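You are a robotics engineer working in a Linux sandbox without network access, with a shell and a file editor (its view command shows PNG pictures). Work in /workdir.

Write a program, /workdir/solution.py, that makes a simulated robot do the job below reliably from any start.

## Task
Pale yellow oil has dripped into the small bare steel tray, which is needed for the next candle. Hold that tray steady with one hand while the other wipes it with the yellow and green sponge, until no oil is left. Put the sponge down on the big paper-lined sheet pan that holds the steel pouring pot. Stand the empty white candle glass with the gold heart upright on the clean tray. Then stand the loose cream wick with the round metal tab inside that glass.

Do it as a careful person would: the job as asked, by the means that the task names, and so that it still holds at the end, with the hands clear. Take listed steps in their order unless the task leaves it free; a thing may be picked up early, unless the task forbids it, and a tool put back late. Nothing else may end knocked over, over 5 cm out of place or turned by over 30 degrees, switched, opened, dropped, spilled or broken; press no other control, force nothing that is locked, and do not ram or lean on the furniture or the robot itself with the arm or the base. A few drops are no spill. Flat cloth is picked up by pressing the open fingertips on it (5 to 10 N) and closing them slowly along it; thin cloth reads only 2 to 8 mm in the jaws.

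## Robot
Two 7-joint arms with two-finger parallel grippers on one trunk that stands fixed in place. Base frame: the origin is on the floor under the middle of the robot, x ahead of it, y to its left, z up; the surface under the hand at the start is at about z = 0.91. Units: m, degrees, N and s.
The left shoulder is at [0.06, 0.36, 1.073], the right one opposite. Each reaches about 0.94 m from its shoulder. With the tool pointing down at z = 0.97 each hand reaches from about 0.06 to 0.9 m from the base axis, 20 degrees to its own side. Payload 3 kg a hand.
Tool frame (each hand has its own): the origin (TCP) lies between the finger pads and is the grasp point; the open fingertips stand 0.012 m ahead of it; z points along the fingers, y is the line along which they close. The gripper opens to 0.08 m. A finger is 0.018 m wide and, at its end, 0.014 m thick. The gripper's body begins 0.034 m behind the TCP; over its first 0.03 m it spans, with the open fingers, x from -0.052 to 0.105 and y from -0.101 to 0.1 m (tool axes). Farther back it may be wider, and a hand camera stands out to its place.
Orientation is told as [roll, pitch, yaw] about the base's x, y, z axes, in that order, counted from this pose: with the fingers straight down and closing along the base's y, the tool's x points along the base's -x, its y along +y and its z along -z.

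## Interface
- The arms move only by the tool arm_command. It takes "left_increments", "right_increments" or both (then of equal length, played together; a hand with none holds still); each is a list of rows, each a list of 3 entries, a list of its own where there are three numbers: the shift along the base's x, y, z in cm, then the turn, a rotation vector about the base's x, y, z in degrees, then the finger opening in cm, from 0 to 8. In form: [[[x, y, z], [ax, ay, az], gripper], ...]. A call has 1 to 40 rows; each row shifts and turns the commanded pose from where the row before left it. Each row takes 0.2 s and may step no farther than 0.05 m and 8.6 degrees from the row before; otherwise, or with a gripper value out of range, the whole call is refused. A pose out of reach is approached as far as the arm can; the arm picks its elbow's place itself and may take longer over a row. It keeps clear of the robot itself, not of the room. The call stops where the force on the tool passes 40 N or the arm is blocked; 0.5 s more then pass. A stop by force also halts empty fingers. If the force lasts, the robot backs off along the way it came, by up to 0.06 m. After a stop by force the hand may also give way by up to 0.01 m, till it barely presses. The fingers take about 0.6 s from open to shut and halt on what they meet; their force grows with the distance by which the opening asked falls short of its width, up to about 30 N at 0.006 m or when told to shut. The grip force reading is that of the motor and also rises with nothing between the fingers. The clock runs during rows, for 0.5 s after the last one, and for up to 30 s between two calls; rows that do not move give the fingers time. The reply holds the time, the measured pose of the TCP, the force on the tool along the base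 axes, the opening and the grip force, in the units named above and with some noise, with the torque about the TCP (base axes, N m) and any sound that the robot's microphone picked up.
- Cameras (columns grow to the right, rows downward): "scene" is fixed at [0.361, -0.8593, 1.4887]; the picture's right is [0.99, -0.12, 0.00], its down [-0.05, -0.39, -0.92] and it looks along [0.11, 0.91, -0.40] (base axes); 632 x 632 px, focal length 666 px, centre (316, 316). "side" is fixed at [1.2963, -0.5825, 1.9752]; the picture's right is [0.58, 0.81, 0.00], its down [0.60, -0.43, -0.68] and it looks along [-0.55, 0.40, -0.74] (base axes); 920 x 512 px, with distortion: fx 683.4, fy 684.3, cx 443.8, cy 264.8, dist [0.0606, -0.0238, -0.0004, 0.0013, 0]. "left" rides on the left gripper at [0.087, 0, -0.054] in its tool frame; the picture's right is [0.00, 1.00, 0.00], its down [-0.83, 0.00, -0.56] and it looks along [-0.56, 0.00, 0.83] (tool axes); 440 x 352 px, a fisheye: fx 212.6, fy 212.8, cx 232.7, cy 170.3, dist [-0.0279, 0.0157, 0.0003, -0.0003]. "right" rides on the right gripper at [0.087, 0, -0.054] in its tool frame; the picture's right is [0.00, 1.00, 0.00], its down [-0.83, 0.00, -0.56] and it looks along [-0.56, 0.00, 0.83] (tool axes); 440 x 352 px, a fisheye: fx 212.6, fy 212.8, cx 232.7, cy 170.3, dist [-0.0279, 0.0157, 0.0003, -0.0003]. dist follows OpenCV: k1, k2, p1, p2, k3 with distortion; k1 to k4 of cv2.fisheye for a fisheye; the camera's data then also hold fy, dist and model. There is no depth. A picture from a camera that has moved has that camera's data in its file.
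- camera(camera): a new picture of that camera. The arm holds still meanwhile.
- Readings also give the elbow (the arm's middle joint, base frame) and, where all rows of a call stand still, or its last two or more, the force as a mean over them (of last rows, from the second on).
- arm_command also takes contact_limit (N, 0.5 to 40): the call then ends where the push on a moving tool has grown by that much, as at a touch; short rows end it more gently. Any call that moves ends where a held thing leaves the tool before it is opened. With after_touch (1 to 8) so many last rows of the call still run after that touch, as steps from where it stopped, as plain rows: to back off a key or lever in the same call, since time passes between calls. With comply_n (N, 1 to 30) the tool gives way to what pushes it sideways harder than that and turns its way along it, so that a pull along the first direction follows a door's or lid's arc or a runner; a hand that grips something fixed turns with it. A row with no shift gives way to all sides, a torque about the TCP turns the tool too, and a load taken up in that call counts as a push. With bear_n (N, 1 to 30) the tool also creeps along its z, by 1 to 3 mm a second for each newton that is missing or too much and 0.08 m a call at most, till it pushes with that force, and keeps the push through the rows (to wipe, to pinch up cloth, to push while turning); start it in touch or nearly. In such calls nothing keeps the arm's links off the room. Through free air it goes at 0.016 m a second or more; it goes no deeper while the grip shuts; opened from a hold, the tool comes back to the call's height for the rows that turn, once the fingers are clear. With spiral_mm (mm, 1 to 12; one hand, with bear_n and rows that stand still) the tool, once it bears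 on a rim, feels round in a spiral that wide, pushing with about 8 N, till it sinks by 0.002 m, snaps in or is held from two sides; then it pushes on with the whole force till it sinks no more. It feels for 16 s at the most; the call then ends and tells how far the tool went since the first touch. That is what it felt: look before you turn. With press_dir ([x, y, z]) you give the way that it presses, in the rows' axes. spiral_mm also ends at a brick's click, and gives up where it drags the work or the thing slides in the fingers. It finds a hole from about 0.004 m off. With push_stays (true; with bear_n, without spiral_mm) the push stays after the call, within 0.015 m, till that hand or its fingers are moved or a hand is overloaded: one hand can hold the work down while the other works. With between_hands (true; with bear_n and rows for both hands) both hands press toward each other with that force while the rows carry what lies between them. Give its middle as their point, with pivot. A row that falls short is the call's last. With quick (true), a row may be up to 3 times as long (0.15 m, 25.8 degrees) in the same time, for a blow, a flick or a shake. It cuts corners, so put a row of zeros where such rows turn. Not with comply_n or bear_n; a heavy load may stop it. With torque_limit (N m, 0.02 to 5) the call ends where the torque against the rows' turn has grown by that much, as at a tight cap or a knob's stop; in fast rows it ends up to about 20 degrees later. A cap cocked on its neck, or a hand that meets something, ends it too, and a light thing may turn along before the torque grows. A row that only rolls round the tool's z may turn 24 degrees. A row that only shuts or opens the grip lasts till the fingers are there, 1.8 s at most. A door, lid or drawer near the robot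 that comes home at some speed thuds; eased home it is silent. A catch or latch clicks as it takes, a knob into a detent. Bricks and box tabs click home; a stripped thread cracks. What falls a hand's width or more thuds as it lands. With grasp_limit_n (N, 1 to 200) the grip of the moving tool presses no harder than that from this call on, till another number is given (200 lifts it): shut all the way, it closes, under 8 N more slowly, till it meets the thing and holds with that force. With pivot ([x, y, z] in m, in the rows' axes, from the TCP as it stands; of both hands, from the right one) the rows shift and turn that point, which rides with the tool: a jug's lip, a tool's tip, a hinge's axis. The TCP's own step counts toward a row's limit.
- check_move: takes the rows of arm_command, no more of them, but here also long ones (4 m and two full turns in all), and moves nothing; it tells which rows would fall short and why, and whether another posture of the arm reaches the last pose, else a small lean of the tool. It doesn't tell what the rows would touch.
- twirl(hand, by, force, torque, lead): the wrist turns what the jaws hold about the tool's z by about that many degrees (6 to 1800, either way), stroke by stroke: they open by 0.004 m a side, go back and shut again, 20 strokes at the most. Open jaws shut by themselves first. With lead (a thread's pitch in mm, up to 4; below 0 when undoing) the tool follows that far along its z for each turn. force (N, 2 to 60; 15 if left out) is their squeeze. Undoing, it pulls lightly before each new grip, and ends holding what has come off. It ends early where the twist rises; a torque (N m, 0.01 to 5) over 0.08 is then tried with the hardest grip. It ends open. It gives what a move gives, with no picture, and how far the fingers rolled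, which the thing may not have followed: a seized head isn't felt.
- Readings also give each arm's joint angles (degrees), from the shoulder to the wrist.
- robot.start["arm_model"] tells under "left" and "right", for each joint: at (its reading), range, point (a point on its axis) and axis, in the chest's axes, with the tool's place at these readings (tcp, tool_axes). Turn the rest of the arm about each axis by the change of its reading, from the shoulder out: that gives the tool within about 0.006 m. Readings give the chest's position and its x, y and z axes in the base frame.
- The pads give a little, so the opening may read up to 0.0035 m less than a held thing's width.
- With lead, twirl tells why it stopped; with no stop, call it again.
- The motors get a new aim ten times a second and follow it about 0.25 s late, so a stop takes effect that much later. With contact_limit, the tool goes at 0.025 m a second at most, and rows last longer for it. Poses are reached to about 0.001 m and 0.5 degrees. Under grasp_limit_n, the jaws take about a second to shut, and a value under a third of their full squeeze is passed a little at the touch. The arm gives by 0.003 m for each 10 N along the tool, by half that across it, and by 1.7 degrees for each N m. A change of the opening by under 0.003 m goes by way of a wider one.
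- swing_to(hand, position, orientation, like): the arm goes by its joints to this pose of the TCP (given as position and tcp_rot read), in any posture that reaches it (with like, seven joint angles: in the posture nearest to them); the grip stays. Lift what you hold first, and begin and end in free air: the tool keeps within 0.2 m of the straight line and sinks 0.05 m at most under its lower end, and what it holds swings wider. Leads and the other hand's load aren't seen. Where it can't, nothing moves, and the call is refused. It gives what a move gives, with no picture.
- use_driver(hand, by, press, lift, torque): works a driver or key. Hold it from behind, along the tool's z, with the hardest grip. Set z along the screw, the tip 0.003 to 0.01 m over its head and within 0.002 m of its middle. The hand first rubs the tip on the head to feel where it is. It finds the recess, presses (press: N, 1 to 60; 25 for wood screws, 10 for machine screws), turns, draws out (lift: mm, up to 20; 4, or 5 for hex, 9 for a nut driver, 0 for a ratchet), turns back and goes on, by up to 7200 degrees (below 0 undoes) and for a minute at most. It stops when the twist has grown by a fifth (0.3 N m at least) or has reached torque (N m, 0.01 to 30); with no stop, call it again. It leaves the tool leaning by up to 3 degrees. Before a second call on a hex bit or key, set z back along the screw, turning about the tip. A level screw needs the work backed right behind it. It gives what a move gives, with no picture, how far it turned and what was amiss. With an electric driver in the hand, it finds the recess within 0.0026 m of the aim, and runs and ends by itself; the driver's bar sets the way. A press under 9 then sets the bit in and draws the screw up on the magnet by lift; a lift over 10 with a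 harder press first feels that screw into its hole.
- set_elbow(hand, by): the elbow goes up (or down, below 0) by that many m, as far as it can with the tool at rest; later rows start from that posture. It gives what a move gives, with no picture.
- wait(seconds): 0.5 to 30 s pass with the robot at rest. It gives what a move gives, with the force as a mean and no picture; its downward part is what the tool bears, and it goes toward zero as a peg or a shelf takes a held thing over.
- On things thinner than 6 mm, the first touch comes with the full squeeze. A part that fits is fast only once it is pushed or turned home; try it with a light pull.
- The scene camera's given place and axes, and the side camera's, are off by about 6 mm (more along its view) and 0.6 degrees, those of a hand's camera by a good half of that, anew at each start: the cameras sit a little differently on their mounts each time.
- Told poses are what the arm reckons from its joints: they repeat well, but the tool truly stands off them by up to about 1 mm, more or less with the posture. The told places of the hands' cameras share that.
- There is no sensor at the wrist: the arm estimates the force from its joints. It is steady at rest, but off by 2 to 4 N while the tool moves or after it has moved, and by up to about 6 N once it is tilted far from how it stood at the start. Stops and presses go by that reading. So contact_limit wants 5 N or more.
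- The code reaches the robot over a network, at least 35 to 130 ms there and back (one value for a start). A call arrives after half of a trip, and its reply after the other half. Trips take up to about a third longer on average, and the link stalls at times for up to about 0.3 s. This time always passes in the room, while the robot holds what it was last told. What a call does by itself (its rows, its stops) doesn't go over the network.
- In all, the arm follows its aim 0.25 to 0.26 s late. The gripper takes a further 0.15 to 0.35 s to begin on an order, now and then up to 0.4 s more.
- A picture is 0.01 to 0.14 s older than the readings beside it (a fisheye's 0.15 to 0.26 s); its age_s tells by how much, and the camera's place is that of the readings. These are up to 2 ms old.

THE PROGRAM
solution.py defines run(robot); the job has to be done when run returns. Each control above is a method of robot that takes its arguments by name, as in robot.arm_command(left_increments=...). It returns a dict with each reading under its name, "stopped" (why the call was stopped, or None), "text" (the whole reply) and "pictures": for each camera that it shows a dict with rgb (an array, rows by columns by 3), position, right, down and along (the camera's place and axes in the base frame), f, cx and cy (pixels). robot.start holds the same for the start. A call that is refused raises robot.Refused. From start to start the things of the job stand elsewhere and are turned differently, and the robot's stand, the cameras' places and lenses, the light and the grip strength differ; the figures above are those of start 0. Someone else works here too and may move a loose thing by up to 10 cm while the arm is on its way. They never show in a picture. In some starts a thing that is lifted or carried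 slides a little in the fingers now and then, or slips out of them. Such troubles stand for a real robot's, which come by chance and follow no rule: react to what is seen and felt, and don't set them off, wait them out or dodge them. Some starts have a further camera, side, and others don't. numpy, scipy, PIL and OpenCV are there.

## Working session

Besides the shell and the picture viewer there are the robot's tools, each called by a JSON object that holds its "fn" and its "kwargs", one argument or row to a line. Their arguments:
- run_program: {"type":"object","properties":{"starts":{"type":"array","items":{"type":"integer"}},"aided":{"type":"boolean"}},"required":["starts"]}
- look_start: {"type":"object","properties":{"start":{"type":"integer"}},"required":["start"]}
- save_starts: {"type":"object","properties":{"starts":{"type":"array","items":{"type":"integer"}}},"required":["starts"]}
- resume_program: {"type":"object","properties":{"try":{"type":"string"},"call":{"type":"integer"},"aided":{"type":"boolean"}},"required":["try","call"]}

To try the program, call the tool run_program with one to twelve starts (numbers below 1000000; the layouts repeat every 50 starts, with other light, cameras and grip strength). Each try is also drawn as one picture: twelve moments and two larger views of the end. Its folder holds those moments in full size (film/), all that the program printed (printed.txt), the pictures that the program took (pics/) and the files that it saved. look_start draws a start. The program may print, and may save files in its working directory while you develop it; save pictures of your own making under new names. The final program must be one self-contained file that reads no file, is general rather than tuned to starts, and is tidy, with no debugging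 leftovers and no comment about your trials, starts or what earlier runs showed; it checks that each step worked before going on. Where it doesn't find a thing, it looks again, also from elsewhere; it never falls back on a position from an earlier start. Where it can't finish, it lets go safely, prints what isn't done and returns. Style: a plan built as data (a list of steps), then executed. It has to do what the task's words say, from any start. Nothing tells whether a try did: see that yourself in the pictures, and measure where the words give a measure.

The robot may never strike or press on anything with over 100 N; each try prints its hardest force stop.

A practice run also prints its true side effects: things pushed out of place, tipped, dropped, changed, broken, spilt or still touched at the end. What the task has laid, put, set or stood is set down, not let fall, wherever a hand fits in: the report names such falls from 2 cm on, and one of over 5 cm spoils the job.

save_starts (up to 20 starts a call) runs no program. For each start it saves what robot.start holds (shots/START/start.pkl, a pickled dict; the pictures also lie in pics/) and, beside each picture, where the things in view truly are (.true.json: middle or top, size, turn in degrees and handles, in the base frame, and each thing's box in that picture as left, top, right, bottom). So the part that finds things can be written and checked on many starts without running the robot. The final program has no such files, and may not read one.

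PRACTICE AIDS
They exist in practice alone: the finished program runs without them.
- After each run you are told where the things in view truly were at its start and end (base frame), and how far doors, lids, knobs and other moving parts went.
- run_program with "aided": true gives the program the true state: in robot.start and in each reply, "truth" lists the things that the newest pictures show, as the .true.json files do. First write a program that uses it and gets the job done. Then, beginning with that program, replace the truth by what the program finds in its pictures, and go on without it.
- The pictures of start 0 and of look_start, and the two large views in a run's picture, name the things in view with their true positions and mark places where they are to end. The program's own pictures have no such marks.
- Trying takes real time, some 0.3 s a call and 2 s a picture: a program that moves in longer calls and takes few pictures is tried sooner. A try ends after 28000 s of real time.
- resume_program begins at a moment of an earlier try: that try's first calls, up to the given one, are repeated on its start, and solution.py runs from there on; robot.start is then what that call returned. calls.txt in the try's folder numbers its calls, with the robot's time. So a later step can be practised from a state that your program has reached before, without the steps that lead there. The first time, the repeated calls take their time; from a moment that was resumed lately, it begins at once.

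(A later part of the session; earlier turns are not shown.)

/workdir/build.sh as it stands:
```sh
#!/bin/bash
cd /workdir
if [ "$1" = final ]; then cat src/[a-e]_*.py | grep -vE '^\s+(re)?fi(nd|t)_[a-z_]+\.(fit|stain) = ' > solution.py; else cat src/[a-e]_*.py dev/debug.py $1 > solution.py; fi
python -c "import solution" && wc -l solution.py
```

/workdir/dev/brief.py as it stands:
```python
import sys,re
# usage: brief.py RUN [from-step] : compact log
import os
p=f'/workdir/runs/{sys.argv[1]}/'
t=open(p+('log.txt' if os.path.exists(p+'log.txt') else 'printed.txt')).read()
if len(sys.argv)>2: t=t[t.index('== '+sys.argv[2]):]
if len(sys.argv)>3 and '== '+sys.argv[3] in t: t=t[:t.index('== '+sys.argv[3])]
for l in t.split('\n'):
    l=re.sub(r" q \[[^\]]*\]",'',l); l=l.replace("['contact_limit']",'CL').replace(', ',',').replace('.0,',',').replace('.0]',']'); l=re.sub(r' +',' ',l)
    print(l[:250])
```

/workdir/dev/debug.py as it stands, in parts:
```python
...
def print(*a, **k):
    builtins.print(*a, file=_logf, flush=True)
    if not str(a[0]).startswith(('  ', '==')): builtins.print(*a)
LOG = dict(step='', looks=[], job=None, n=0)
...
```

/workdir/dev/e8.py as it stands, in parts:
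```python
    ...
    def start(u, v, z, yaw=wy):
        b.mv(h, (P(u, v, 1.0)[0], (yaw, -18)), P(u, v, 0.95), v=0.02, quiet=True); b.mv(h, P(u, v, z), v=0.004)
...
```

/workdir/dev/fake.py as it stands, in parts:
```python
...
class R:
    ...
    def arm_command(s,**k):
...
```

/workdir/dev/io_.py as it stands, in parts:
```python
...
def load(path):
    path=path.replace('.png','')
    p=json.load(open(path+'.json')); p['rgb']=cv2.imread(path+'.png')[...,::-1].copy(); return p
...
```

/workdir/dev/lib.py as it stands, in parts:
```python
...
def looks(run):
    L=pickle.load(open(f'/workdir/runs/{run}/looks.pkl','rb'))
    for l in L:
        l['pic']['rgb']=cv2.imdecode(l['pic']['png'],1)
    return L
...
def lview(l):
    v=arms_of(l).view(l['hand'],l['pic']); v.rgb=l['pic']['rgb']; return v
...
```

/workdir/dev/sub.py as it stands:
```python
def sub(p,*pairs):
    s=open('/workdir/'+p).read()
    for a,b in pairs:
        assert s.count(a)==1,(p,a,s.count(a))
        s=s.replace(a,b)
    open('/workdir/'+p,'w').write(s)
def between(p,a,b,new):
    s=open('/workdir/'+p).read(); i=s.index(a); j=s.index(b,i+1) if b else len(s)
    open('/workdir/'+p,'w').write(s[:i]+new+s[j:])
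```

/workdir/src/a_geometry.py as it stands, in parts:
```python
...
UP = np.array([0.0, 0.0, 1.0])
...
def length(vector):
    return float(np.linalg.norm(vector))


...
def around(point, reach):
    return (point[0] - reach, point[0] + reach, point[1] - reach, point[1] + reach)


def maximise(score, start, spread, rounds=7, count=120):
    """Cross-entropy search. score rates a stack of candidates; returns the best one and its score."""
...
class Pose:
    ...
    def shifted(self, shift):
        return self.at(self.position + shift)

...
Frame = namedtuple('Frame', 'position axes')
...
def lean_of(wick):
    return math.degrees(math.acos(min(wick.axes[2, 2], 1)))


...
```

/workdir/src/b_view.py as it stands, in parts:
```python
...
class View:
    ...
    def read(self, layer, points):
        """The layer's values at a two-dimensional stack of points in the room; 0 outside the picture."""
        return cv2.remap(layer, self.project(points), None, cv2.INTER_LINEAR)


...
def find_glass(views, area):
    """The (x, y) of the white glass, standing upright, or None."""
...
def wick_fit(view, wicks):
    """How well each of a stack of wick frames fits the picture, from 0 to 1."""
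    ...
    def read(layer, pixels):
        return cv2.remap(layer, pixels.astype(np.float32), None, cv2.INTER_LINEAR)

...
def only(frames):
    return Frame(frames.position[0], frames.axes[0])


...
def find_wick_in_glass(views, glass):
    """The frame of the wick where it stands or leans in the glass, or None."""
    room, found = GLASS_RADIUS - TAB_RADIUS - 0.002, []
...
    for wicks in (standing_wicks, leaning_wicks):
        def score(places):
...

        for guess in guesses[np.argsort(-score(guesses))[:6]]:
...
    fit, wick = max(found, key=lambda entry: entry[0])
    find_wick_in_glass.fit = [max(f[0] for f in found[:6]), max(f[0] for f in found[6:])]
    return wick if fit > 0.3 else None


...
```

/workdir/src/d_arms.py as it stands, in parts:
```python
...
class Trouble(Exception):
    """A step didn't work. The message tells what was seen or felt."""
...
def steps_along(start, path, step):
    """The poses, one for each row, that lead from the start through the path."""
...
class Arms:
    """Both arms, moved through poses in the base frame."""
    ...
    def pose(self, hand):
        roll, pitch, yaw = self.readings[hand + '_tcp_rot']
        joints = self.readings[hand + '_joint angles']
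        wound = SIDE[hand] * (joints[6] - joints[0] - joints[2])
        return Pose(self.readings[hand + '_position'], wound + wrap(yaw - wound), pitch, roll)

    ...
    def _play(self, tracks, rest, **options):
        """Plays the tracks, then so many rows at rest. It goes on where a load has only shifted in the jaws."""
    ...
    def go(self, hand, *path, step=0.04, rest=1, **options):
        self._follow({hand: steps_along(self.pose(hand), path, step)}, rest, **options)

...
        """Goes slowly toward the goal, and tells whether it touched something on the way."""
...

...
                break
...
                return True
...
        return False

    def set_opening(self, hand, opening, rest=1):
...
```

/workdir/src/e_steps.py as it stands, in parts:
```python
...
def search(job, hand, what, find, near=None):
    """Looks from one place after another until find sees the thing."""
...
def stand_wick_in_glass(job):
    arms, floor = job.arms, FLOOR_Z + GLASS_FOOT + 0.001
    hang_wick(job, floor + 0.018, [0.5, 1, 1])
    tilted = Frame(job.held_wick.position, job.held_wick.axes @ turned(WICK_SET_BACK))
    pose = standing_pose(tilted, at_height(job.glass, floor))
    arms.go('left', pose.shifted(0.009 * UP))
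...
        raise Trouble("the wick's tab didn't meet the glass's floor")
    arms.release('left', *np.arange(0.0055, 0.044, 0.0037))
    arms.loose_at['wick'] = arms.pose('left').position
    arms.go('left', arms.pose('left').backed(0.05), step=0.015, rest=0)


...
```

```bash
cd /workdir && python - <<'E'
import sys; sys.path.insert(0,'dev')
from sub import sub, between
sub('src/d_arms.py',
 ('''    def feel(self, hand, goal, force=6):
        """Goes slowly toward the goal, and tells whether it touched something on the way."""
        return bool(self._play({hand: steps_along(self.pose(hand), [goal], 0.004)}, 0, contact_limit=force))
''','''    def feel(self, hand, goal, force=6, step=0.004):
        """Goes slowly toward the goal, and tells whether it touched something on the way."""
        return bool(self._play({hand: steps_along(self.pose(hand), [goal], step)}, 0, contact_limit=force))

    def feel_lightly(self, hand, goal):
        """The same, downward, for a frail load. So small a force may be noise, so it has to come twice at one height."""
        last = math.inf
        for force in (2.5, 2.5, 3, 3, 3.5, 4, 5):
            if not self.feel(hand, goal, force, 0.001):
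                break
            stop = self.pose(hand)
            if abs(stop.position[2] - last) < 0.0008:
                return True
            last = stop.position[2]
            self.go(hand, stop.shifted(0.007 * UP), stop.shifted(0.004 * UP), step=0.004, rest=0)
        return False
'''))
sub('src/e_steps.py',
 ('''    arms.go('left', pose.shifted(0.012 * UP), rest=0)
    if not arms.feel('left', pose.shifted(-0.016 * UP), 5):
        raise Trouble("the wick's tab didn't meet the glass's floor")
    arms.go('left', arms.pose('left').shifted(0.001 * UP), rest=0)
''','''    arms.go('left', pose.shifted(0.009 * UP), rest=1)
    if not arms.feel_lightly('left', pose.shifted(-0.016 * UP)):
        raise Trouble("the wick's tab didn't meet the glass's floor")
'''))
sub('src/e_steps.py',("pose.shifted(0.009 * UP), rest=1)","pose.shifted(0.009 * UP))"))
sub('src/b_view.py',
 ('''    guesses = np.random.default_rng(0).uniform([-room, -room, 0, 0], [room, room, 360, 360], (30000, 4))
    for wicks in (standing_wicks, leaning_wicks):
        def score(places):
            fit = np.mean([wick_fit(view, wicks(glass, places)) for view in views], 0)
            return fit - 50 * np.maximum(np.hypot(places[:, 0], places[:, 1]) - room, 0)

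        for guess in guesses[np.argsort(-score(guesses))[:6]]:
            place, fit = maximise(score, guess, [0.003, 0.003, 8, 25], 7, 250)
            found.append((fit, only(wicks(glass, place[None]))))
''','''    guesses = np.random.default_rng(0).uniform([-room, -room, 0, 0, -0.005], [room, room, 360, 360, 0.005], (40000, 5))
    for wicks in (standing_wicks, leaning_wicks):
        def score(places):
            frames, heights = wicks(glass, places[:, :4]), places[:, 4]     # the height allows for the camera's mount
            frames = Frame(frames.position + heights[:, None] * UP, frames.axes)
            fit = np.mean([wick_fit(view, frames) for view in views], 0)
            return fit - 50 * np.maximum(np.hypot(places[:, 0], places[:, 1]) - room, 0) - 400 * heights ** 2

        for guess in guesses[np.argsort(-score(guesses))[:6]]:
            place, fit = maximise(score, guess, [0.003, 0.003, 8, 25, 0.003], 8, 300)
            found.append((fit, only(wicks(glass, place[None, :4]))))
'''))
E
./build.sh; cd dev; cat > t37.py <<'E'
from lib import *
from multiprocessing import Pool
def one(run):
    L=looks(run); out=[]
    ks=[i for i,l in enumerate(L) if l['step'] in('check_wick_in_glass',)]
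    sets=[('pos',[L[i],L[i+1]]) for i in ks[::2]]
    sets+=[('neg',[l]) for l in L if l['step']=='check_glass_on_tray' and l['hand']=='right'][:1]
    for tag,ls in sets:
        V=[lview(l) for l in ls]; g=find_glass(V,around(ls[0]['job']['glass'],0.1))
        t=time.process_time(); w=find_wick_in_glass(V,g); t=time.process_time()-t
        out.append('%s %s lean %s'%(tag,np.round(find_wick_in_glass.fit,2),None if w is None else round(lean_of(w))))
    return run,out,round(t,1) if sets else 0
runs=[os.path.basename(r) for r in sorted(glob.glob('/workdir/runs/020*')+glob.glob('/workdir/runs/021*')+glob.glob('/workdir/runs/031*')+glob.glob('/workdir/runs/035*'))]
with Pool(2) as p:
    for r in p.imap(one,runs): print(*r,flush=True)
E
timeout 560 python t37.py
```

```text
1474 solution.pymultiprocessing.pool.RemoteTraceback: 
"""
Traceback (most recent call last):
  File "/workdir/dev/t37.py", line 10, in one
    t=time.process_time(); w=find_wick_in_glass(V,g); t=time.process_time()-t
                             ~~~~~~~~~~~~~~~~~~^^^^^
  File "/workdir/src/b_view.py", line 301, in find_wick_in_glass
    for guess in guesses[np.argsort(-score(guesses))[:6]]:
                                     ~~~~~^^^^^^^^^
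  File "/workdir/src/b_view.py", line 298, in score
    fit = np.mean([wick_fit(view, frames) for view in views], 0)
                   ~~~~~~~~^^^^^^^^^^^^^^
  File "/workdir/src/b_view.py", line 230, in wick_fit
    samples = [read(view.strand, line + k * (radius + 2) * across) for k in (0, -1, 1, -1.8, 1.8)]
               ~~~~^^^^^^^^^^^^^^^^^^^^^^^^^^^^^^^^^^^^^^^^^^^^^^^
  File "/workdir/src/b_view.py", line 223, in read
    return cv2.remap(layer, pixels.astype(np.float32), None, cv2.INTER_LINEAR)
           ~~~~~~~~~^^^^^^^^^^^^^^^^^^^^^^^^^^^^^^^^^^^^^^^^^^^^^^^^^^^^^^^^^^
cv2.error: OpenCV(4.12.0) /io/opencv/modules/imgproc/src/imgwarp.cpp:1713: error: (-215:Assertion failed) dst.cols < SHRT_MAX && dst.rows < SHRT_MAX && src.cols < SHRT_MAX && src.rows < SHRT_MAX in function 'remap'

"""

The above exception was the direct cause of the following exception:

Traceback (most recent call last):
  File "/workdir/dev/t37.py", line 15, in <module>
    for r in p.imap(one,runs): print(*r,flush=True)
             ~~~~~~^^^^^^^^^^
cv2.error: OpenCV(4.12.0) /io/opencv/modules/imgproc/src/imgwarp.cpp:1713: error: (-215:Assertion failed) dst.cols < SHRT_MAX && dst.rows < SHRT_MAX && src.cols < SHRT_MAX && src.rows < SHRT_MAX in function 'remap'
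```

```bash
cd /workdir && sed -i 's/(40000, 5)/(30000, 5)/' src/b_view.py && ./build.sh && cd dev && timeout 560 python t37.py
```

```text
1474 solution.py
020_start1 ['pos [0.56 0.28] lean 0', 'neg [0.15 0.2 ] lean None'] 1.2
020_start10 ['pos [0.47 0.27] lean 0', 'neg [0.15 0.19] lean None'] 1.1
020_start11 ['pos [0.54 0.28] lean 0', 'neg [0.17 0.26] lean None'] 1.0
020_start12 ['pos [0.51 0.29] lean 0', 'neg [0.18 0.18] lean None'] 1.1
020_start13 ['pos [0.48 0.28] lean 0', 'neg [0.13 0.17] lean None'] 1.1
020_start14 ['pos [0.53 0.24] lean 0', 'neg [0.14 0.18] lean None'] 1.0
020_start15 ['pos [0.52 0.28] lean 0', 'neg [0.14 0.3 ] lean None'] 1.2
020_start16 ['pos [0.54 0.26] lean 0', 'neg [0.16 0.2 ] lean None'] 1.1
021_start17 ['pos [0.49 0.27] lean 0', 'neg [0.17 0.21] lean None'] 1.1
021_start18 ['pos [0.53 0.27] lean 0', 'neg [0.16 0.2 ] lean None'] 1.1
021_start19 ['neg [0.17 0.22] lean None'] 1.0
021_start20 [] 0
021_start21 ['pos [0.47 0.27] lean 0', 'neg [0.16 0.21] lean None'] 1.0
021_start22 ['pos [0.5  0.25] lean 0', 'neg [0.18 0.21] lean None'] 1.0
021_start23 ['pos [0.52 0.3 ] lean 0', 'neg [0.14 0.2 ] lean None'] 1.1
021_start24 [] 0
021_start25 ['pos [0.5  0.26] lean 0', 'neg [0.17 0.26] lean None'] 1.0
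021_start26 ['pos [0.46 0.25] lean 0', 'neg [0.19 0.21] lean None'] 1.1
021_start27 ['pos [0.22 0.42] lean 14', 'pos [0.53 0.25] lean 0', 'neg [0.18 0.22] lean None'] 1.0
021_start28 ['pos [0.53 0.25] lean 0', 'neg [0.15 0.2 ] lean None'] 1.0
031_start19 ['pos [0.52 0.28] lean 0', 'neg [0.15 0.19] lean None'] 1.1
031_start20 ['pos [0.21 0.47] lean 19', 'pos [0.5  0.25] lean 0', 'neg [0.18 0.2 ] lean None'] 1.0
031_start24 ['pos [0.2 0.4] lean 19', 'pos [0.51 0.25] lean 0', 'neg [0.19 0.24] lean None'] 1.0
031_start27 ['pos [0.55 0.25] lean 0', 'neg [0.19 0.21] lean None'] 1.0
035_start0 ['pos [0.54 0.28] lean 0', 'neg [0.18 0.21] lean None'] 1.0
035_start2 ['pos [0.5  0.27] lean 0', 'neg [0.17 0.19] lean None'] 1.0
035_start3 ['pos [0.57 0.31] lean 0', 'neg [0.18 0.19] lean None'] 1.2
035_start7 ['pos [0.25 0.6 ] lean 51', 'pos [0.51 0.25] lean 0', 'neg [0.18 0.18] lean None'] 1.1
035_start70 ['pos [0.43 0.26] lean 0', 'pos [0.43 0.23] lean 0', 'neg [0.19 0.2 ] lean None'] 1.0
035_start74 ['pos [0.54 0.26] lean 0', 'neg [0.18 0.31] lean 38'] 1.0
```

```bash
cd /workdir && sed -i 's/return wick if fit > 0.3 else None/return wick if fit > 0.35 else None/' src/b_view.py && grep -n 'fit > 0.3' src/b_view.py && ./build.sh
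```

```text
306:    return wick if fit > 0.35 else None
328:    return only(frames(change[None])) if fit > 0.3 else None
1474 solution.py
```

{"fn": "run_program", "kwargs": {
  "starts": [7,24,20,29,5,58]
}}

```text
start 7: the program ran to its end; ended at 155 s after 100 calls; force stops 0; side effects: none; picture: runs/038_start7/film.png
truly, at the start (base frame, m): sponge middle [0.41, -0.086, 0.926]; drip tray middle [0.472, 0.196, 0.915], turned -173.0 degrees; front sheet pan top [0.785, -0.024, 0.912], turned -91.0 degrees; candle glass middle [0.766, 0.041, 0.956], turned -91.0 degrees; drip tray top [0.472, 0.193, 0.912], turned -173.0 degrees; tabbed wick middle [0.799, -0.027, 0.918], turned -91.0 degrees; stirring stick middle [0.79, -0.194, 0.914], turned -3.0 degrees; stirring stick middle [0.788, -0.143, 0.914], turned -2.0 degrees
truly, at the end (base frame, m): sponge middle [0.701, -0.091, 0.929]; drip tray middle [0.472, 0.196, 0.915], turned -173.0 degrees; front sheet pan top [0.785, -0.024, 0.912], turned -91.0 degrees; candle glass middle [0.478, 0.196, 0.957], turned -67.0 degrees; drip tray top [0.473, 0.193, 0.912], turned -173.0 degrees; tabbed wick middle [0.479, 0.195, 1.005], turned 57.0 degrees; kitchen scale tare button middle [0.644, 0.515, 0.929], slid to -0.0 (shut 0.0, open 0.002); fig candle middle [0.68, -0.56, 0.954], turned -90.0 degrees; tool drawer middle [0.537, -0.43, 0.829], slid to 0.0 (shut 0.0, open 0.3)
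truly, parts that move: label drawer slides from 0 (shut) to 300 (open) mm: 0 at the start, 0 to 0 on the way, 0 at the end; tool drawer slides from 0 (shut) to 300 (open) mm: 0 at the start, 0 to 0 on the way, 0 at the end; kitchen scale tare button slides from 0 (shut) to 2 (open) mm: -0 at the start, -0 to -0 on the way, -0 at the end; thermometer key slides from 0 (shut) to 2 (open) mm: -0 at the start, -0 to -0 on the way, -0 at the end
Done.
END t 155.1

start 24: the program ran to its end; ended at 155 s after 101 calls; force stops 0; side effects: none; picture: runs/038_start24/film.png
truly, at the start (base frame, m): sponge middle [0.447, -0.192, 0.926]; drip tray middle [0.517, 0.149, 0.915], turned -173.0 degrees; front sheet pan top [0.835, -0.074, 0.912], turned -91.0 degrees; candle glass middle [0.816, -0.009, 0.956], turned -91.0 degrees; drip tray top [0.517, 0.146, 0.912], turned -173.0 degrees; tabbed wick middle [0.849, -0.077, 0.918], turned -91.0 degrees; curled label strip middle [0.732, 0.031, 0.927], turned -91.0 degrees; candle glass middle [0.818, 0.093, 0.956], turned -91.0 degrees; kitchen scale tare button middle [0.694, 0.465, 0.929], slid to -0.0 (shut 0.0, open 0.002); label drawer middle [0.587, 0.28, 0.829], slid to 0.0 (shut 0.0, open 0.3)
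truly, at the end (base frame, m): sponge middle [0.747, -0.138, 0.929]; drip tray middle [0.517, 0.149, 0.915], turned -173.0 degrees; front sheet pan top [0.835, -0.074, 0.912], turned -91.0 degrees; candle glass middle [0.517, 0.146, 0.957], turned -73.0 degrees; drip tray top [0.517, 0.146, 0.912], turned -173.0 degrees; tabbed wick middle [0.527, 0.146, 1.005], turned 67.0 degrees; kitchen scale tare button middle [0.694, 0.465, 0.929], slid to -0.0 (shut 0.0, open 0.002); tool drawer middle [0.587, -0.48, 0.829], slid to 0.0 (shut 0.0, open 0.3)
truly, parts that move: kitchen scale tare button slides from 0 (shut) to 2 (open) mm: -0 at the start, -0 to -0 on the way, -0 at the end; label drawer slides from 0 (shut) to 300 (open) mm: 0 at the start, 0 to 0 on the way, 0 at the end; tool drawer slides from 0 (shut) to 300 (open) mm: 0 at the start, 0 to 0 on the way, 0 at the end; thermometer key slides from 0 (shut) to 2 (open) mm: -0 at the start, -0 to -0 on the way, -0 at the end
Done.
END t 155.3

start 20: the program ran to its end; ended at 155 s after 104 calls; force stops 0; side effects: none; picture: runs/038_start20/film.png
truly, at the start (base frame, m): sponge middle [0.435, -0.075, 0.926]; drip tray middle [0.412, 0.148, 0.915], turned -31.0 degrees; front sheet pan top [0.735, -0.074, 0.912], turned -91.0 degrees; candle glass middle [0.716, -0.009, 0.956], turned -91.0 degrees; drip tray top [0.414, 0.151, 0.912], turned -31.0 degrees; tabbed wick middle [0.749, -0.077, 0.918], turned -91.0 degrees; stirring stick middle [0.74, -0.244, 0.914], turned -3.0 degrees; stirring stick middle [0.738, -0.193, 0.914], turned -2.0 degrees; beaker middle [0.838, -0.243, 0.947], turned 95.0 degrees; beaker middle [0.834, -0.186, 0.947], turned 95.0 degrees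; candle glass middle [0.718, 0.093, 0.956], turned -91.0 degrees; sheet pan middle [0.735, -0.074, 0.923], turned -91.0 degrees; curled label strip middle [0.632, 0.031, 0.927], turned -91.0 degrees; parchment liner middle [0.743, -0.074, 0.914], its own corners [[0.59, 0.137, 0.913], [0.585, -0.281, 0.913], [0.889, -0.263, 0.932], [0.893, 0.111, 0.93]], 100% lying open; kitchen scale tare button middle [0.594, 0.465, 0.929], slid to -0.0 (shut 0.0, open 0.002); pouring pot middle [0.819, 0.03, 0.972], turned 89.0 degrees
truly, at the end (base frame, m): sponge middle [0.646, -0.151, 0.929]; drip tray middle [0.412, 0.148, 0.915], turned -31.0 degrees; front sheet pan top [0.735, -0.074, 0.912], turned -91.0 degrees; candle glass middle [0.415, 0.147, 0.957], turned -65.0 degrees; drip tray top [0.414, 0.15, 0.912], turned -31.0 degrees; tabbed wick middle [0.418, 0.144, 1.005], turned 57.0 degrees; kitchen scale tare button middle [0.594, 0.465, 0.929], slid to -0.0 (shut 0.0, open 0.002); fig candle middle [0.63, -0.61, 0.954], turned -90.0 degrees; tool drawer middle [0.487, -0.48, 0.829], slid to 0.0 (shut 0.0, open 0.3); probe thermometer middle [0.6, 0.76, 0.917], turned -90.0 degrees; kitchen scale middle [0.68, 0.52, 0.919], turned -90.0 degrees; pine candle middle [0.65, -0.73, 0.954], turned -90.0 degrees
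truly, parts that move: kitchen scale tare button slides from 0 (shut) to 2 (open) mm: -0 at the start, -0 to -0 on the way, -0 at the end; label drawer slides from 0 (shut) to 300 (open) mm: 0 at the start, 0 to 0 on the way, 0 at the end; thermometer key slides from 0 (shut) to 2 (open) mm: -0 at the start, -0 to -0 on the way, -0 at the end; tool drawer slides from 0 (shut) to 300 (open) mm: 0 at the start, 0 to 0 on the way, 0 at the end
Done.
END t 155.3

start 29: the program ran to its end; ended at 150 s after 104 calls; force stops 0; side effects: none; picture: runs/038_start29/film.png
truly, at the start (base frame, m): sponge middle [0.447, -0.005, 0.926]; drip tray middle [0.42, 0.18, 0.915], turned -90.0 degrees; front sheet pan top [0.735, -0.024, 0.912], turned -91.0 degrees; candle glass middle [0.716, 0.041, 0.956], turned -91.0 degrees; drip tray top [0.423, 0.18, 0.912], turned -90.0 degrees; tabbed wick middle [0.749, -0.027, 0.918], turned -91.0 degrees; curled label strip middle [0.632, 0.081, 0.927], turned -91.0 degrees; stirring stick middle [0.74, -0.194, 0.914], turned -3.0 degrees; stirring stick middle [0.738, -0.143, 0.914], turned -2.0 degrees; candle glass middle [0.718, 0.143, 0.956], turned -91.0 degrees; beaker middle [0.834, -0.136, 0.947], turned 95.0 degrees; beaker middle [0.838, -0.193, 0.947], turned 95.0 degrees; sheet pan middle [0.735, -0.024, 0.923], turned -91.0 degrees; parchment liner middle [0.743, -0.024, 0.914], its own corners [[0.59, 0.187, 0.913], [0.585, -0.231, 0.913], [0.889, -0.213, 0.932], [0.893, 0.161, 0.93]], 100% lying open; label drawer middle [0.487, 0.33, 0.829], slid to 0.0 (shut 0.0, open 0.3); kitchen scale tare button middle [0.594, 0.515, 0.929], slid to -0.0 (shut 0.0, open 0.002)
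truly, at the end (base frame, m): sponge middle [0.659, -0.098, 0.929]; drip tray middle [0.42, 0.18, 0.915], turned -90.0 degrees; front sheet pan top [0.735, -0.024, 0.912], turned -91.0 degrees; candle glass middle [0.423, 0.182, 0.957], turned -63.0 degrees; drip tray top [0.423, 0.18, 0.912], turned -90.0 degrees; tabbed wick middle [0.429, 0.183, 1.005], turned 69.0 degrees; kitchen scale tare button middle [0.594, 0.515, 0.929], slid to -0.0 (shut 0.0, open 0.002); fig candle middle [0.63, -0.56, 0.954], turned -90.0 degrees; tool drawer middle [0.487, -0.43, 0.829], slid to 0.0 (shut 0.0, open 0.3); pine candle middle [0.65, -0.68, 0.954], turned -90.0 degrees; kitchen scale middle [0.68, 0.57, 0.919], turned -90.0 degrees; label drawer middle [0.487, 0.33, 0.829], slid to 0.0 (shut 0.0, open 0.3); wooden lid middle [0.63, -0.8, 1.0], turned -90.0 degrees
truly, parts that move: label drawer slides from 0 (shut) to 300 (open) mm: 0 at the start, 0 to 0 on the way, 0 at the end; kitchen scale tare button slides from 0 (shut) to 2 (open) mm: -0 at the start, -0 to -0 on the way, -0 at the end; tool drawer slides from 0 (shut) to 300 (open) mm: 0 at the start, 0 to 0 on the way, 0 at the end; thermometer key slides from 0 (shut) to 2 (open) mm: -0 at the start, -0 to -0 on the way, -0 at the end
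Done.
END t 149.6

start 5: the program ran to its end; ended at 141 s after 99 calls; force stops 0; side effects: none; picture: runs/038_start5/film.png
truly, at the start (base frame, m): sponge middle [0.402, -0.112, 0.926]; drip tray middle [0.47, 0.13, 0.915], turned -90.0 degrees; front sheet pan top [0.785, -0.074, 0.912], turned -91.0 degrees; candle glass middle [0.766, -0.009, 0.956], turned -91.0 degrees; drip tray top [0.473, 0.13, 0.912], turned -90.0 degrees; tabbed wick middle [0.799, -0.077, 0.918], turned -91.0 degrees; stirring stick middle [0.79, -0.244, 0.914], turned -3.0 degrees; stirring stick middle [0.788, -0.193, 0.914], turned -2.0 degrees; sheet pan middle [0.785, -0.074, 0.923], turned -91.0 degrees; beaker middle [0.888, -0.243, 0.947], turned 95.0 degrees; beaker middle [0.884, -0.186, 0.947], turned 95.0 degrees; parchment liner middle [0.793, -0.074, 0.914], its own corners [[0.64, 0.137, 0.913], [0.635, -0.281, 0.913], [0.939, -0.263, 0.932], [0.943, 0.111, 0.93]], 100% lying open; curled label strip middle [0.682, 0.031, 0.927], turned -91.0 degrees; candle glass middle [0.768, 0.093, 0.956], turned -91.0 degrees; kitchen scale tare button middle [0.644, 0.465, 0.929], slid to -0.0 (shut 0.0, open 0.002)
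truly, at the end (base frame, m): sponge middle [0.7, -0.141, 0.929]; drip tray middle [0.47, 0.13, 0.915], turned -90.0 degrees; front sheet pan top [0.785, -0.074, 0.912], turned -91.0 degrees; candle glass middle [0.476, 0.133, 0.957], turned -71.0 degrees; drip tray top [0.473, 0.13, 0.912], turned -90.0 degrees; tabbed wick middle [0.479, 0.137, 1.005], turned 55.0 degrees; kitchen scale tare button middle [0.644, 0.465, 0.929], slid to -0.0 (shut 0.0, open 0.002); fig candle middle [0.68, -0.61, 0.954], turned -90.0 degrees; tool drawer middle [0.537, -0.48, 0.829], slid to 0.0 (shut 0.0, open 0.3); thermometer key middle [0.65, 0.662, 0.924], slid to -0.0 (shut 0.0, open 0.002); probe thermometer middle [0.65, 0.76, 0.917], turned -90.0 degrees
truly, parts that move: kitchen scale tare button slides from 0 (shut) to 2 (open) mm: -0 at the start, -0 to -0 on the way, -0 at the end; label drawer slides from 0 (shut) to 300 (open) mm: 0 at the start, 0 to 0 on the way, 0 at the end; thermometer key slides from 0 (shut) to 2 (open) mm: -0 at the start, -0 to -0 on the way, -0 at the end; tool drawer slides from 0 (shut) to 300 (open) mm: 0 at the start, 0 to 0 on the way, 0 at the end
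Done.
END t 140.8

start 58: the program ran to its end; ended at 154 s after 100 calls; force stops 0; side effects: none; picture: runs/038_start58/film.png
truly, at the start (base frame, m): sponge middle [0.538, -0.232, 0.926]; drip tray middle [0.462, 0.078, 0.915], turned -108.0 degrees; front sheet pan top [0.785, -0.124, 0.912], turned -91.0 degrees; candle glass middle [0.766, -0.059, 0.956], turned -91.0 degrees; drip tray top [0.465, 0.077, 0.912], turned -108.0 degrees; tabbed wick middle [0.799, -0.127, 0.918], turned -91.0 degrees; curled label strip middle [0.682, -0.019, 0.927], turned -91.0 degrees; candle glass middle [0.768, 0.043, 0.956], turned -91.0 degrees; stirring stick middle [0.79, -0.294, 0.914], turned -3.0 degrees; stirring stick middle [0.788, -0.243, 0.914], turned -2.0 degrees; beaker middle [0.888, -0.293, 0.947], turned 95.0 degrees; beaker middle [0.884, -0.236, 0.947], turned 95.0 degrees; sheet pan middle [0.785, -0.124, 0.923], turned -91.0 degrees
truly, at the end (base frame, m): sponge middle [0.696, -0.191, 0.929]; drip tray middle [0.463, 0.078, 0.915], turned -108.0 degrees; front sheet pan top [0.785, -0.124, 0.912], turned -91.0 degrees; candle glass middle [0.461, 0.081, 0.957], turned -73.0 degrees; drip tray top [0.466, 0.077, 0.912], turned -108.0 degrees; tabbed wick middle [0.462, 0.083, 1.005], turned 47.0 degrees; kitchen scale tare button middle [0.644, 0.415, 0.929], slid to -0.0 (shut 0.0, open 0.002); tool drawer middle [0.537, -0.53, 0.829], slid to 0.0 (shut 0.0, open 0.3); probe thermometer middle [0.65, 0.71, 0.917], turned -90.0 degrees; fig candle middle [0.68, -0.66, 0.954], turned -90.0 degrees
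truly, parts that move: label drawer slides from 0 (shut) to 300 (open) mm: 0 at the start, 0 to 0 on the way, 0 at the end; tool drawer slides from 0 (shut) to 300 (open) mm: 0 at the start, 0 to 0 on the way, 0 at the end; kitchen scale tare button slides from 0 (shut) to 2 (open) mm: -0 at the start, -0 to -0 on the way, -0 at the end; thermometer key slides from 0 (shut) to 2 (open) mm: -0 at the start, -0 to -0 on the way, -0 at the end
Done.
END t 153.5
```

```bash
cd /workdir; for s in 7 24 20 29 5 58; do echo "## $s"; python dev/brief.py 038_start$s stand_wick check_wick | grep -E 'CL' | cut -c1-130; done; echo; grep -l 'left the tool' runs/0[23]*/log.txt; grep -h 'left the tool' runs/03*/log.txt | cut -c1-250 | head; grep -h 'sound' runs/03[158]*/log.txt | cut -c1-300 | head
```

```text
## 7
 127.9 l n26 [0.4775,0.1875,1.0642] [-22,1,14] e17.0 F [0.2,1.4,-0.4] w 0.0014 33.4 CL stopped in row 10 (left hand): touch,as far
 130.8 l n22 [0.4776,0.1876,1.064] [-22,1,14] e16.8 F [1.8,1.6,-0.5] w 0.0014 32.7 CL stopped in row 6 (left hand): touch,as far a
## 24
 128.0 l n26 [0.5245,0.1431,1.0634] [-25,-1,13] e16.2 F [0.5,-0.5,0.8] w 0.0015 21.4 CL stopped in row 11 (left hand): touch,as fa
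 130.8 l n21 [0.5244,0.1429,1.0639] [-25,-1,13] e16.7 F [0,-0.4,1.1] w 0.0015 20.9 CL stopped in row 5 (left hand): touch,as far a
## 20
 123.6 l n26 [0.4148,0.1384,1.0664] [-32,0,15] e19.2 F [-1.3,1.2,1.3] w 0.0018 35.1 CL stopped in row 8 (left hand): touch,as far 
 127.5 l n24 [0.4151,0.1382,1.0626] [-32,0,15] e15.4 F [-0.3,1.4,2.3] w 0.0018 34.9 CL stopped in row 10 (left hand): touch,as far
 130.6 l n20 [0.4152,0.138,1.0622] [-32,0,15] e15.0 F [1.7,1.1,2.5] w 0.0014 34.8 CL stopped in row 7 (left hand): touch,as far al
## 29
 116.2 l n25 [0.4256,0.1778,1.0646] [-26,0,14] e17.4 F [1.9,0,0.3] w 0.0017 25.1 CL stopped in row 9 (left hand): touch,as far alo
 119.5 l n23 [0.4257,0.1778,1.063] [-26,0,14] e15.8 F [1.2,0.9,0.9] w 0.0017 25.4 CL stopped in row 8 (left hand): touch,as far al
 122.8 l n20 [0.4256,0.1777,1.0612] [-26,0,14] e14.0 F [1.9,-1.4,-0.2] w 0.0017 25.0 CL stopped in row 8 (left hand): touch,as far
 125.8 l n18 [0.4255,0.1779,1.0613] [-26,0,14] e14.1 F [2.2,-0.4,0.3] w 0.0017 25.1 CL stopped in row 7 (left hand): touch,as far 
## 5
 113.5 l n26 [0.4752,0.1318,1.0623] [-29,-0,14] e15.1 F [-1.6,1.9,0] w 0.0017 25.1 CL stopped in row 12 (left hand): touch,as far 
 116.4 l n19 [0.4751,0.1318,1.0621] [-29,-0,14] e14.9 F [-0.9,0,1.1] w 0.0017 25.4 CL stopped in row 6 (left hand): touch,as far a
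## 58
 123.9 l n25 [0.4594,0.0764,1.0656] [-36,1,15] e18.4 F [-0.1,0.4,2.4] w 0.0015 42.8 CL stopped in row 8 (left hand): touch,as far 
 127.0 l n23 [0.4592,0.0764,1.0652] [-35,1,15] e18.0 F [-1,0.8,1.6] w 0.0015 43.1 CL stopped in row 6 (left hand): touch,as far al
```

View /workdir/runs/038_start58/film.png

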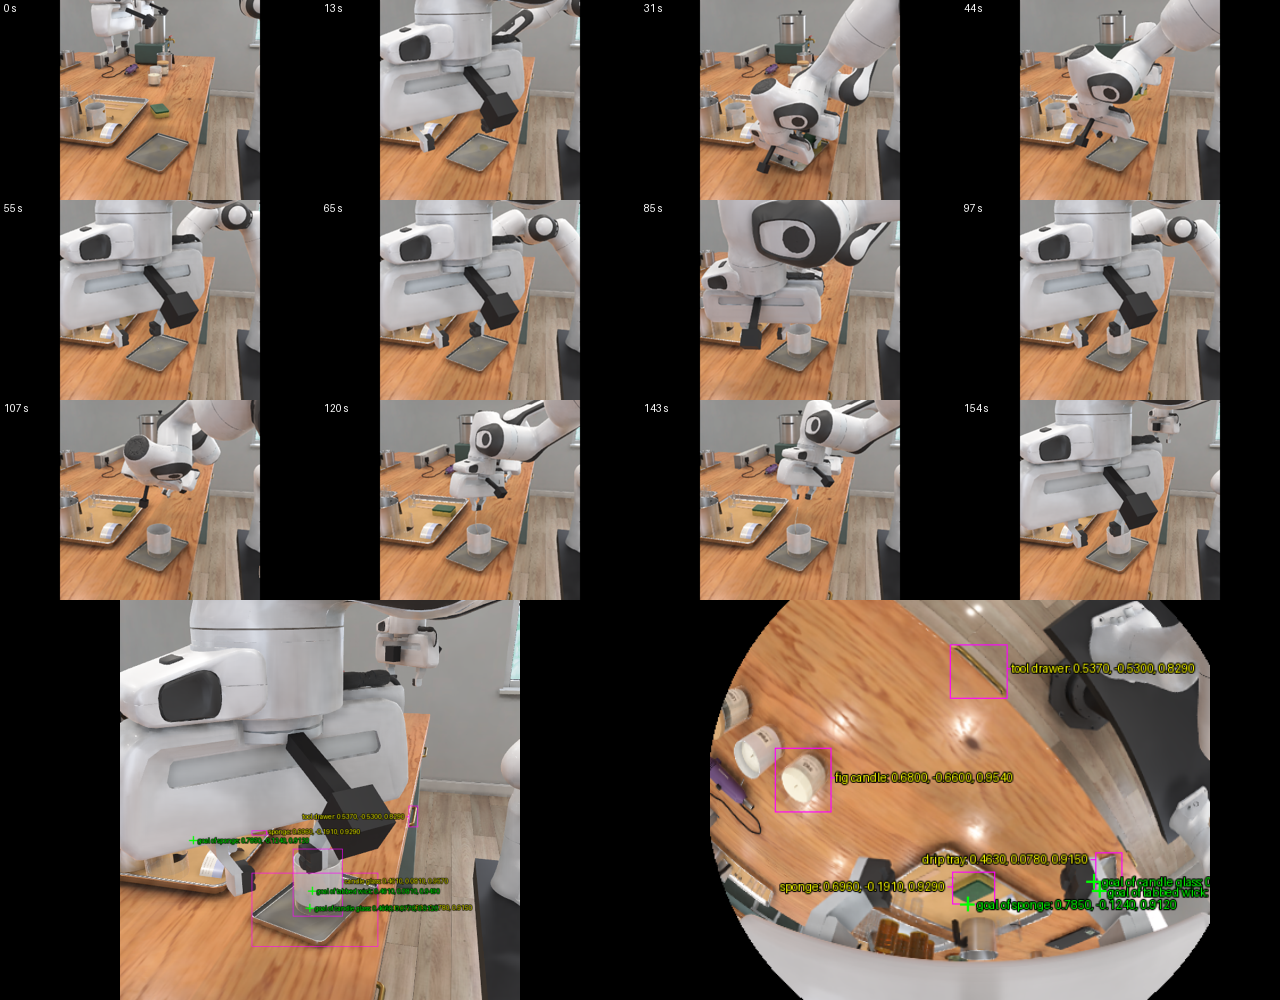

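```bash
cd /workdir; python - <<'E'
import glob,re,numpy as np
for f in sorted(glob.glob('runs/0[123]*/log.txt')):
    t=open(f).read(); out=[]
    for name,end,pat in (('find_sponge','== hold_tray',r'\] \[([-\d.]+), ([-\d.]+)'),('find_tray','== stand_wick',r'\] \[([-\d.]+), ([-\d.]+)'),('find_glass','== stand_glass',r'\] \[([-\d.]+), ([-\d.]+)'),('find_lying_wick','== hand_wick',r'mid\[([-\d.]+), ([-\d.]+)')):
        s=t[:t.index(end)] if end in t else t
        P=[re.search(pat,l) for l in s.split('\n') if l.startswith('  > '+name)]
        P=np.array([[float(x) for x in p.groups()] for p in P if p])
        if len(P)>1:
            d=np.linalg.norm(np.diff(P,axis=0),axis=1).max()
            if d>0.018: out.append((name,round(d,3)))
    if out: print(f,out)
E
tail -3 runs/026_start19/calls.txt runs/028_start14/calls.txt
```

```text
runs/021_start27/log.txt [('find_sponge', np.float64(0.02))]
runs/031_start27/log.txt [('find_sponge', np.float64(0.019))]tail: option used in invalid context -- 3
```

```bash
cd /workdir; cat > dev/x_fault.py <<'E'

# ---- test harness: opens the jaws on purpose in the middle of a carry, to try the recovery
FAULTS = {'hold_tray': 'sponge', 'put_sponge_on_pan': 'sponge', 'stand_glass_on_tray': 'glass', 'hand_wick_over': 'wick', 'hang_wick_over_glass': 'wick'}
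_send0 = Arms._send
def _send(self, tracks, **o):
    thing = FAULTS.get(LOG['step'])
    for h, tr in tracks.items():
        if thing and self.load[h] == thing and length(tr[-1].position - tr[0].position) > 0.12 and not o:
            del FAULTS[LOG['step']]
            rng = np.random.default_rng(int(1e6 * self.robot.start['right_position'][0] + 1e4 * self.robot.start['left_position'][2]) + len(FAULTS))
            moving = [k for k in range(1, len(tr)) if length(tr[k].position - tr[k - 1].position) > 1e-4]
            k = int(rng.choice(moving[:-1]))
            _send0(self, {g: t[:k + 1] for g, t in tracks.items()})
            print('fault: %s let go in %s at' % (thing, LOG['step']), self.readings[h + '_position'])
            self.robot.arm_command(**{h + '_increments': [[[0, 0, 0], [0, 0, 0], 8 if thing == 'sponge' else 1.6]] * 3})
            return _send0(self, {g: [t[k]] * 4 for g, t in tracks.items()})
    return _send0(self, tracks, **o)
Arms._send = _send
E
./build.sh dev/x_fault.py
```

```text
1492 solution.py
```

{"fn": "run_program", "kwargs": {
  "starts": [51,54,61],
  "aided": true
}}

```text
start 51: the program ran to its end; ended at 231 s after 146 calls; force stops 0; side effects: none; picture: runs/039_start51/film.png
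truly, at the start (base frame, m): sponge middle [0.569, -0.128, 0.926]; drip tray middle [0.52, 0.13, 0.915], turned -90.0 degrees; front sheet pan top [0.835, -0.074, 0.912], turned -91.0 degrees; candle glass middle [0.816, -0.009, 0.956], turned -91.0 degrees; drip tray top [0.523, 0.13, 0.912], turned -90.0 degrees; tabbed wick middle [0.849, -0.077, 0.918], turned -91.0 degrees
truly, at the end (base frame, m): sponge middle [0.732, -0.146, 0.929]; drip tray middle [0.52, 0.13, 0.915], turned -90.0 degrees; front sheet pan top [0.835, -0.074, 0.912], turned -91.0 degrees; candle glass middle [0.521, 0.127, 0.957], turned -76.0 degrees; drip tray top [0.523, 0.13, 0.912], turned -90.0 degrees; tabbed wick middle [0.523, 0.119, 1.005], turned -123.0 degrees; kitchen scale tare button middle [0.694, 0.465, 0.929], slid to -0.0 (shut 0.0, open 0.002); tool drawer middle [0.587, -0.48, 0.829], slid to 0.0 (shut 0.0, open 0.3)
truly, parts that move: label drawer slides from 0 (shut) to 300 (open) mm: 0 at the start, 0 to 0 on the way, 0 at the end; tool drawer slides from 0 (shut) to 300 (open) mm: 0 at the start, 0 to 0 on the way, 0 at the end; kitchen scale tare button slides from 0 (shut) to 2 (open) mm: -0 at the start, -0 to -0 on the way, -0 at the end; thermometer key slides from 0 (shut) to 2 (open) mm: -0 at the start, -0 to -0 on the way, -0 at the end
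fault: sponge let go in put_sponge_on_pan at [0.5518, -0.1593, 1.0454]
put the sponge down on the sheet pan: the sponge has left the right hand
fault: glass let go in stand_glass_on_tray at [0.5778, 0.0804, 1.027]
stand the glass on the tray: the glass has left the right hand
fault: wick let go in hand_wick_over at [0.7875, -0.0779, 1.0397]
stand the wick in the glass: the wick has left the right hand
Done.
END t 230.6

start 54: the program ran to its end; ended at 157 s after 104 calls; force stops 1, the hardest at 40 N; side effects: none; picture: runs/039_start54/film.png
truly, at the start (base frame, m): sponge middle [0.465, -0.134, 0.926]; drip tray middle [0.415, 0.118, 0.915], turned -122.0 degrees; front sheet pan top [0.735, -0.074, 0.912], turned -91.0 degrees; candle glass middle [0.716, -0.009, 0.956], turned -91.0 degrees; drip tray top [0.418, 0.116, 0.912], turned -122.0 degrees; tabbed wick middle [0.749, -0.077, 0.918], turned -91.0 degrees; curled label strip middle [0.632, 0.031, 0.927], turned -91.0 degrees; candle glass middle [0.718, 0.093, 0.956], turned -91.0 degrees
truly, at the end (base frame, m): sponge middle [0.649, -0.145, 0.929]; drip tray middle [0.415, 0.118, 0.915], turned -122.0 degrees; front sheet pan top [0.735, -0.074, 0.912], turned -91.0 degrees; candle glass middle [0.423, 0.128, 0.957], turned -79.0 degrees; drip tray top [0.418, 0.116, 0.912], turned -122.0 degrees; tabbed wick middle [0.562, -0.055, 0.915], turned 166.0 degrees; kitchen scale tare button middle [0.594, 0.465, 0.929], slid to -0.0 (shut 0.0, open 0.002); fig candle middle [0.63, -0.61, 0.954], turned -90.0 degrees; thermometer key middle [0.6, 0.662, 0.924], slid to -0.0 (shut 0.0, open 0.002); tool drawer middle [0.487, -0.48, 0.829], slid to 0.0 (shut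 0.0, open 0.3); probe thermometer middle [0.6, 0.76, 0.917], turned -90.0 degrees; kitchen scale middle [0.68, 0.52, 0.919], turned -90.0 degrees; pine candle middle [0.65, -0.73, 0.954], turned -90.0 degrees
truly, parts that move: label drawer slides from 0 (shut) to 300 (open) mm: 0 at the start, 0 to 0 on the way, 0 at the end; kitchen scale tare button slides from 0 (shut) to 2 (open) mm: -0 at the start, -0 to -0 on the way, -0 at the end; thermometer key slides from 0 (shut) to 2 (open) mm: -0 at the start, -0 to -0 on the way, -0 at the end; tool drawer slides from 0 (shut) to 300 (open) mm: 0 at the start, 0 to 0 on the way, 0 at the end
fault: sponge let go in put_sponge_on_pan at [0.4764, -0.1605, 1.0441]
put the sponge down on the sheet pan: the sponge has left the right hand
fault: glass let go in stand_glass_on_tray at [0.6102, -0.0182, 1.0264]
stand the glass on the tray: the right hand fell short of its goal
fault: wick let go in hand_wick_over at [0.5192, -0.1119, 1.0559]
stand the wick in the glass: the wick has left the right hand
stand the wick in the glass: a move was stopped: stopped in row 4 (right hand): the force on the tool passed its limit at 40 N (the readings are from after the stop); the commanded pose is now the measured one
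stand the wick in the glass: the hand met something on its way down to the wick
stand the wick in the glass: the hand met something on its way down to the wick
Not done: stand the wick in the glass
END t 157.0

start 61: the program ran to its end; ended at 147 s after 101 calls; force stops 0; side effects: none; picture: runs/039_start61/film.png
truly, at the start (base frame, m): sponge middle [0.481, -0.128, 0.926]; drip tray middle [0.52, 0.18, 0.915], turned -90.0 degrees; front sheet pan top [0.835, -0.024, 0.912], turned -91.0 degrees; candle glass middle [0.816, 0.041, 0.956], turned -91.0 degrees; drip tray top [0.523, 0.18, 0.912], turned -90.0 degrees; tabbed wick middle [0.849, -0.027, 0.918], turned -91.0 degrees; kitchen scale tare button middle [0.694, 0.515, 0.929], slid to -0.0 (shut 0.0, open 0.002); curled label strip middle [0.732, 0.081, 0.927], turned -91.0 degrees; candle glass middle [0.818, 0.143, 0.956], turned -91.0 degrees
truly, at the end (base frame, m): sponge middle [0.746, -0.094, 0.929]; drip tray middle [0.52, 0.18, 0.915], turned -90.0 degrees; front sheet pan top [0.835, -0.024, 0.912], turned -91.0 degrees; candle glass middle [0.517, 0.189, 0.957], turned -93.0 degrees; drip tray top [0.523, 0.18, 0.912], turned -90.0 degrees; tabbed wick middle [0.827, -0.059, 0.918], turned 79.0 degrees; kitchen scale tare button middle [0.694, 0.515, 0.929], slid to -0.0 (shut 0.0, open 0.002); tool drawer middle [0.587, -0.43, 0.829], slid to 0.0 (shut 0.0, open 0.3); fig candle middle [0.73, -0.56, 0.954], turned -90.0 degrees
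truly, parts that move: kitchen scale tare button slides from 0 (shut) to 2 (open) mm: -0 at the start, -0 to -0 on the way, -0 at the end; label drawer slides from 0 (shut) to 300 (open) mm: 0 at the start, 0 to 0 on the way, 0 at the end; tool drawer slides from 0 (shut) to 300 (open) mm: 0 at the start, 0 to 0 on the way, 0 at the end; thermometer key slides from 0 (shut) to 2 (open) mm: -0 at the start, -0 to -0 on the way, -0 at the end
fault: sponge let go in put_sponge_on_pan at [0.5288, -0.1036, 1.0433]
put the sponge down on the sheet pan: the sponge has left the right hand
fault: glass let go in stand_glass_on_tray at [0.7164, 0.0341, 1.027]
stand the glass on the tray: the right hand fell short of its goal
fault: wick let go in hand_wick_over at [0.7816, -0.0373, 1.0396]
stand the wick in the glass: the wick has left the right hand
stand the wick in the glass: the hand met something on its way down to the wick
stand the wick in the glass: the hand met something on its way down to the wick
stand the wick in the glass: the hand met something on its way down to the wick
Not done: stand the wick in the glass
END t 146.8
```

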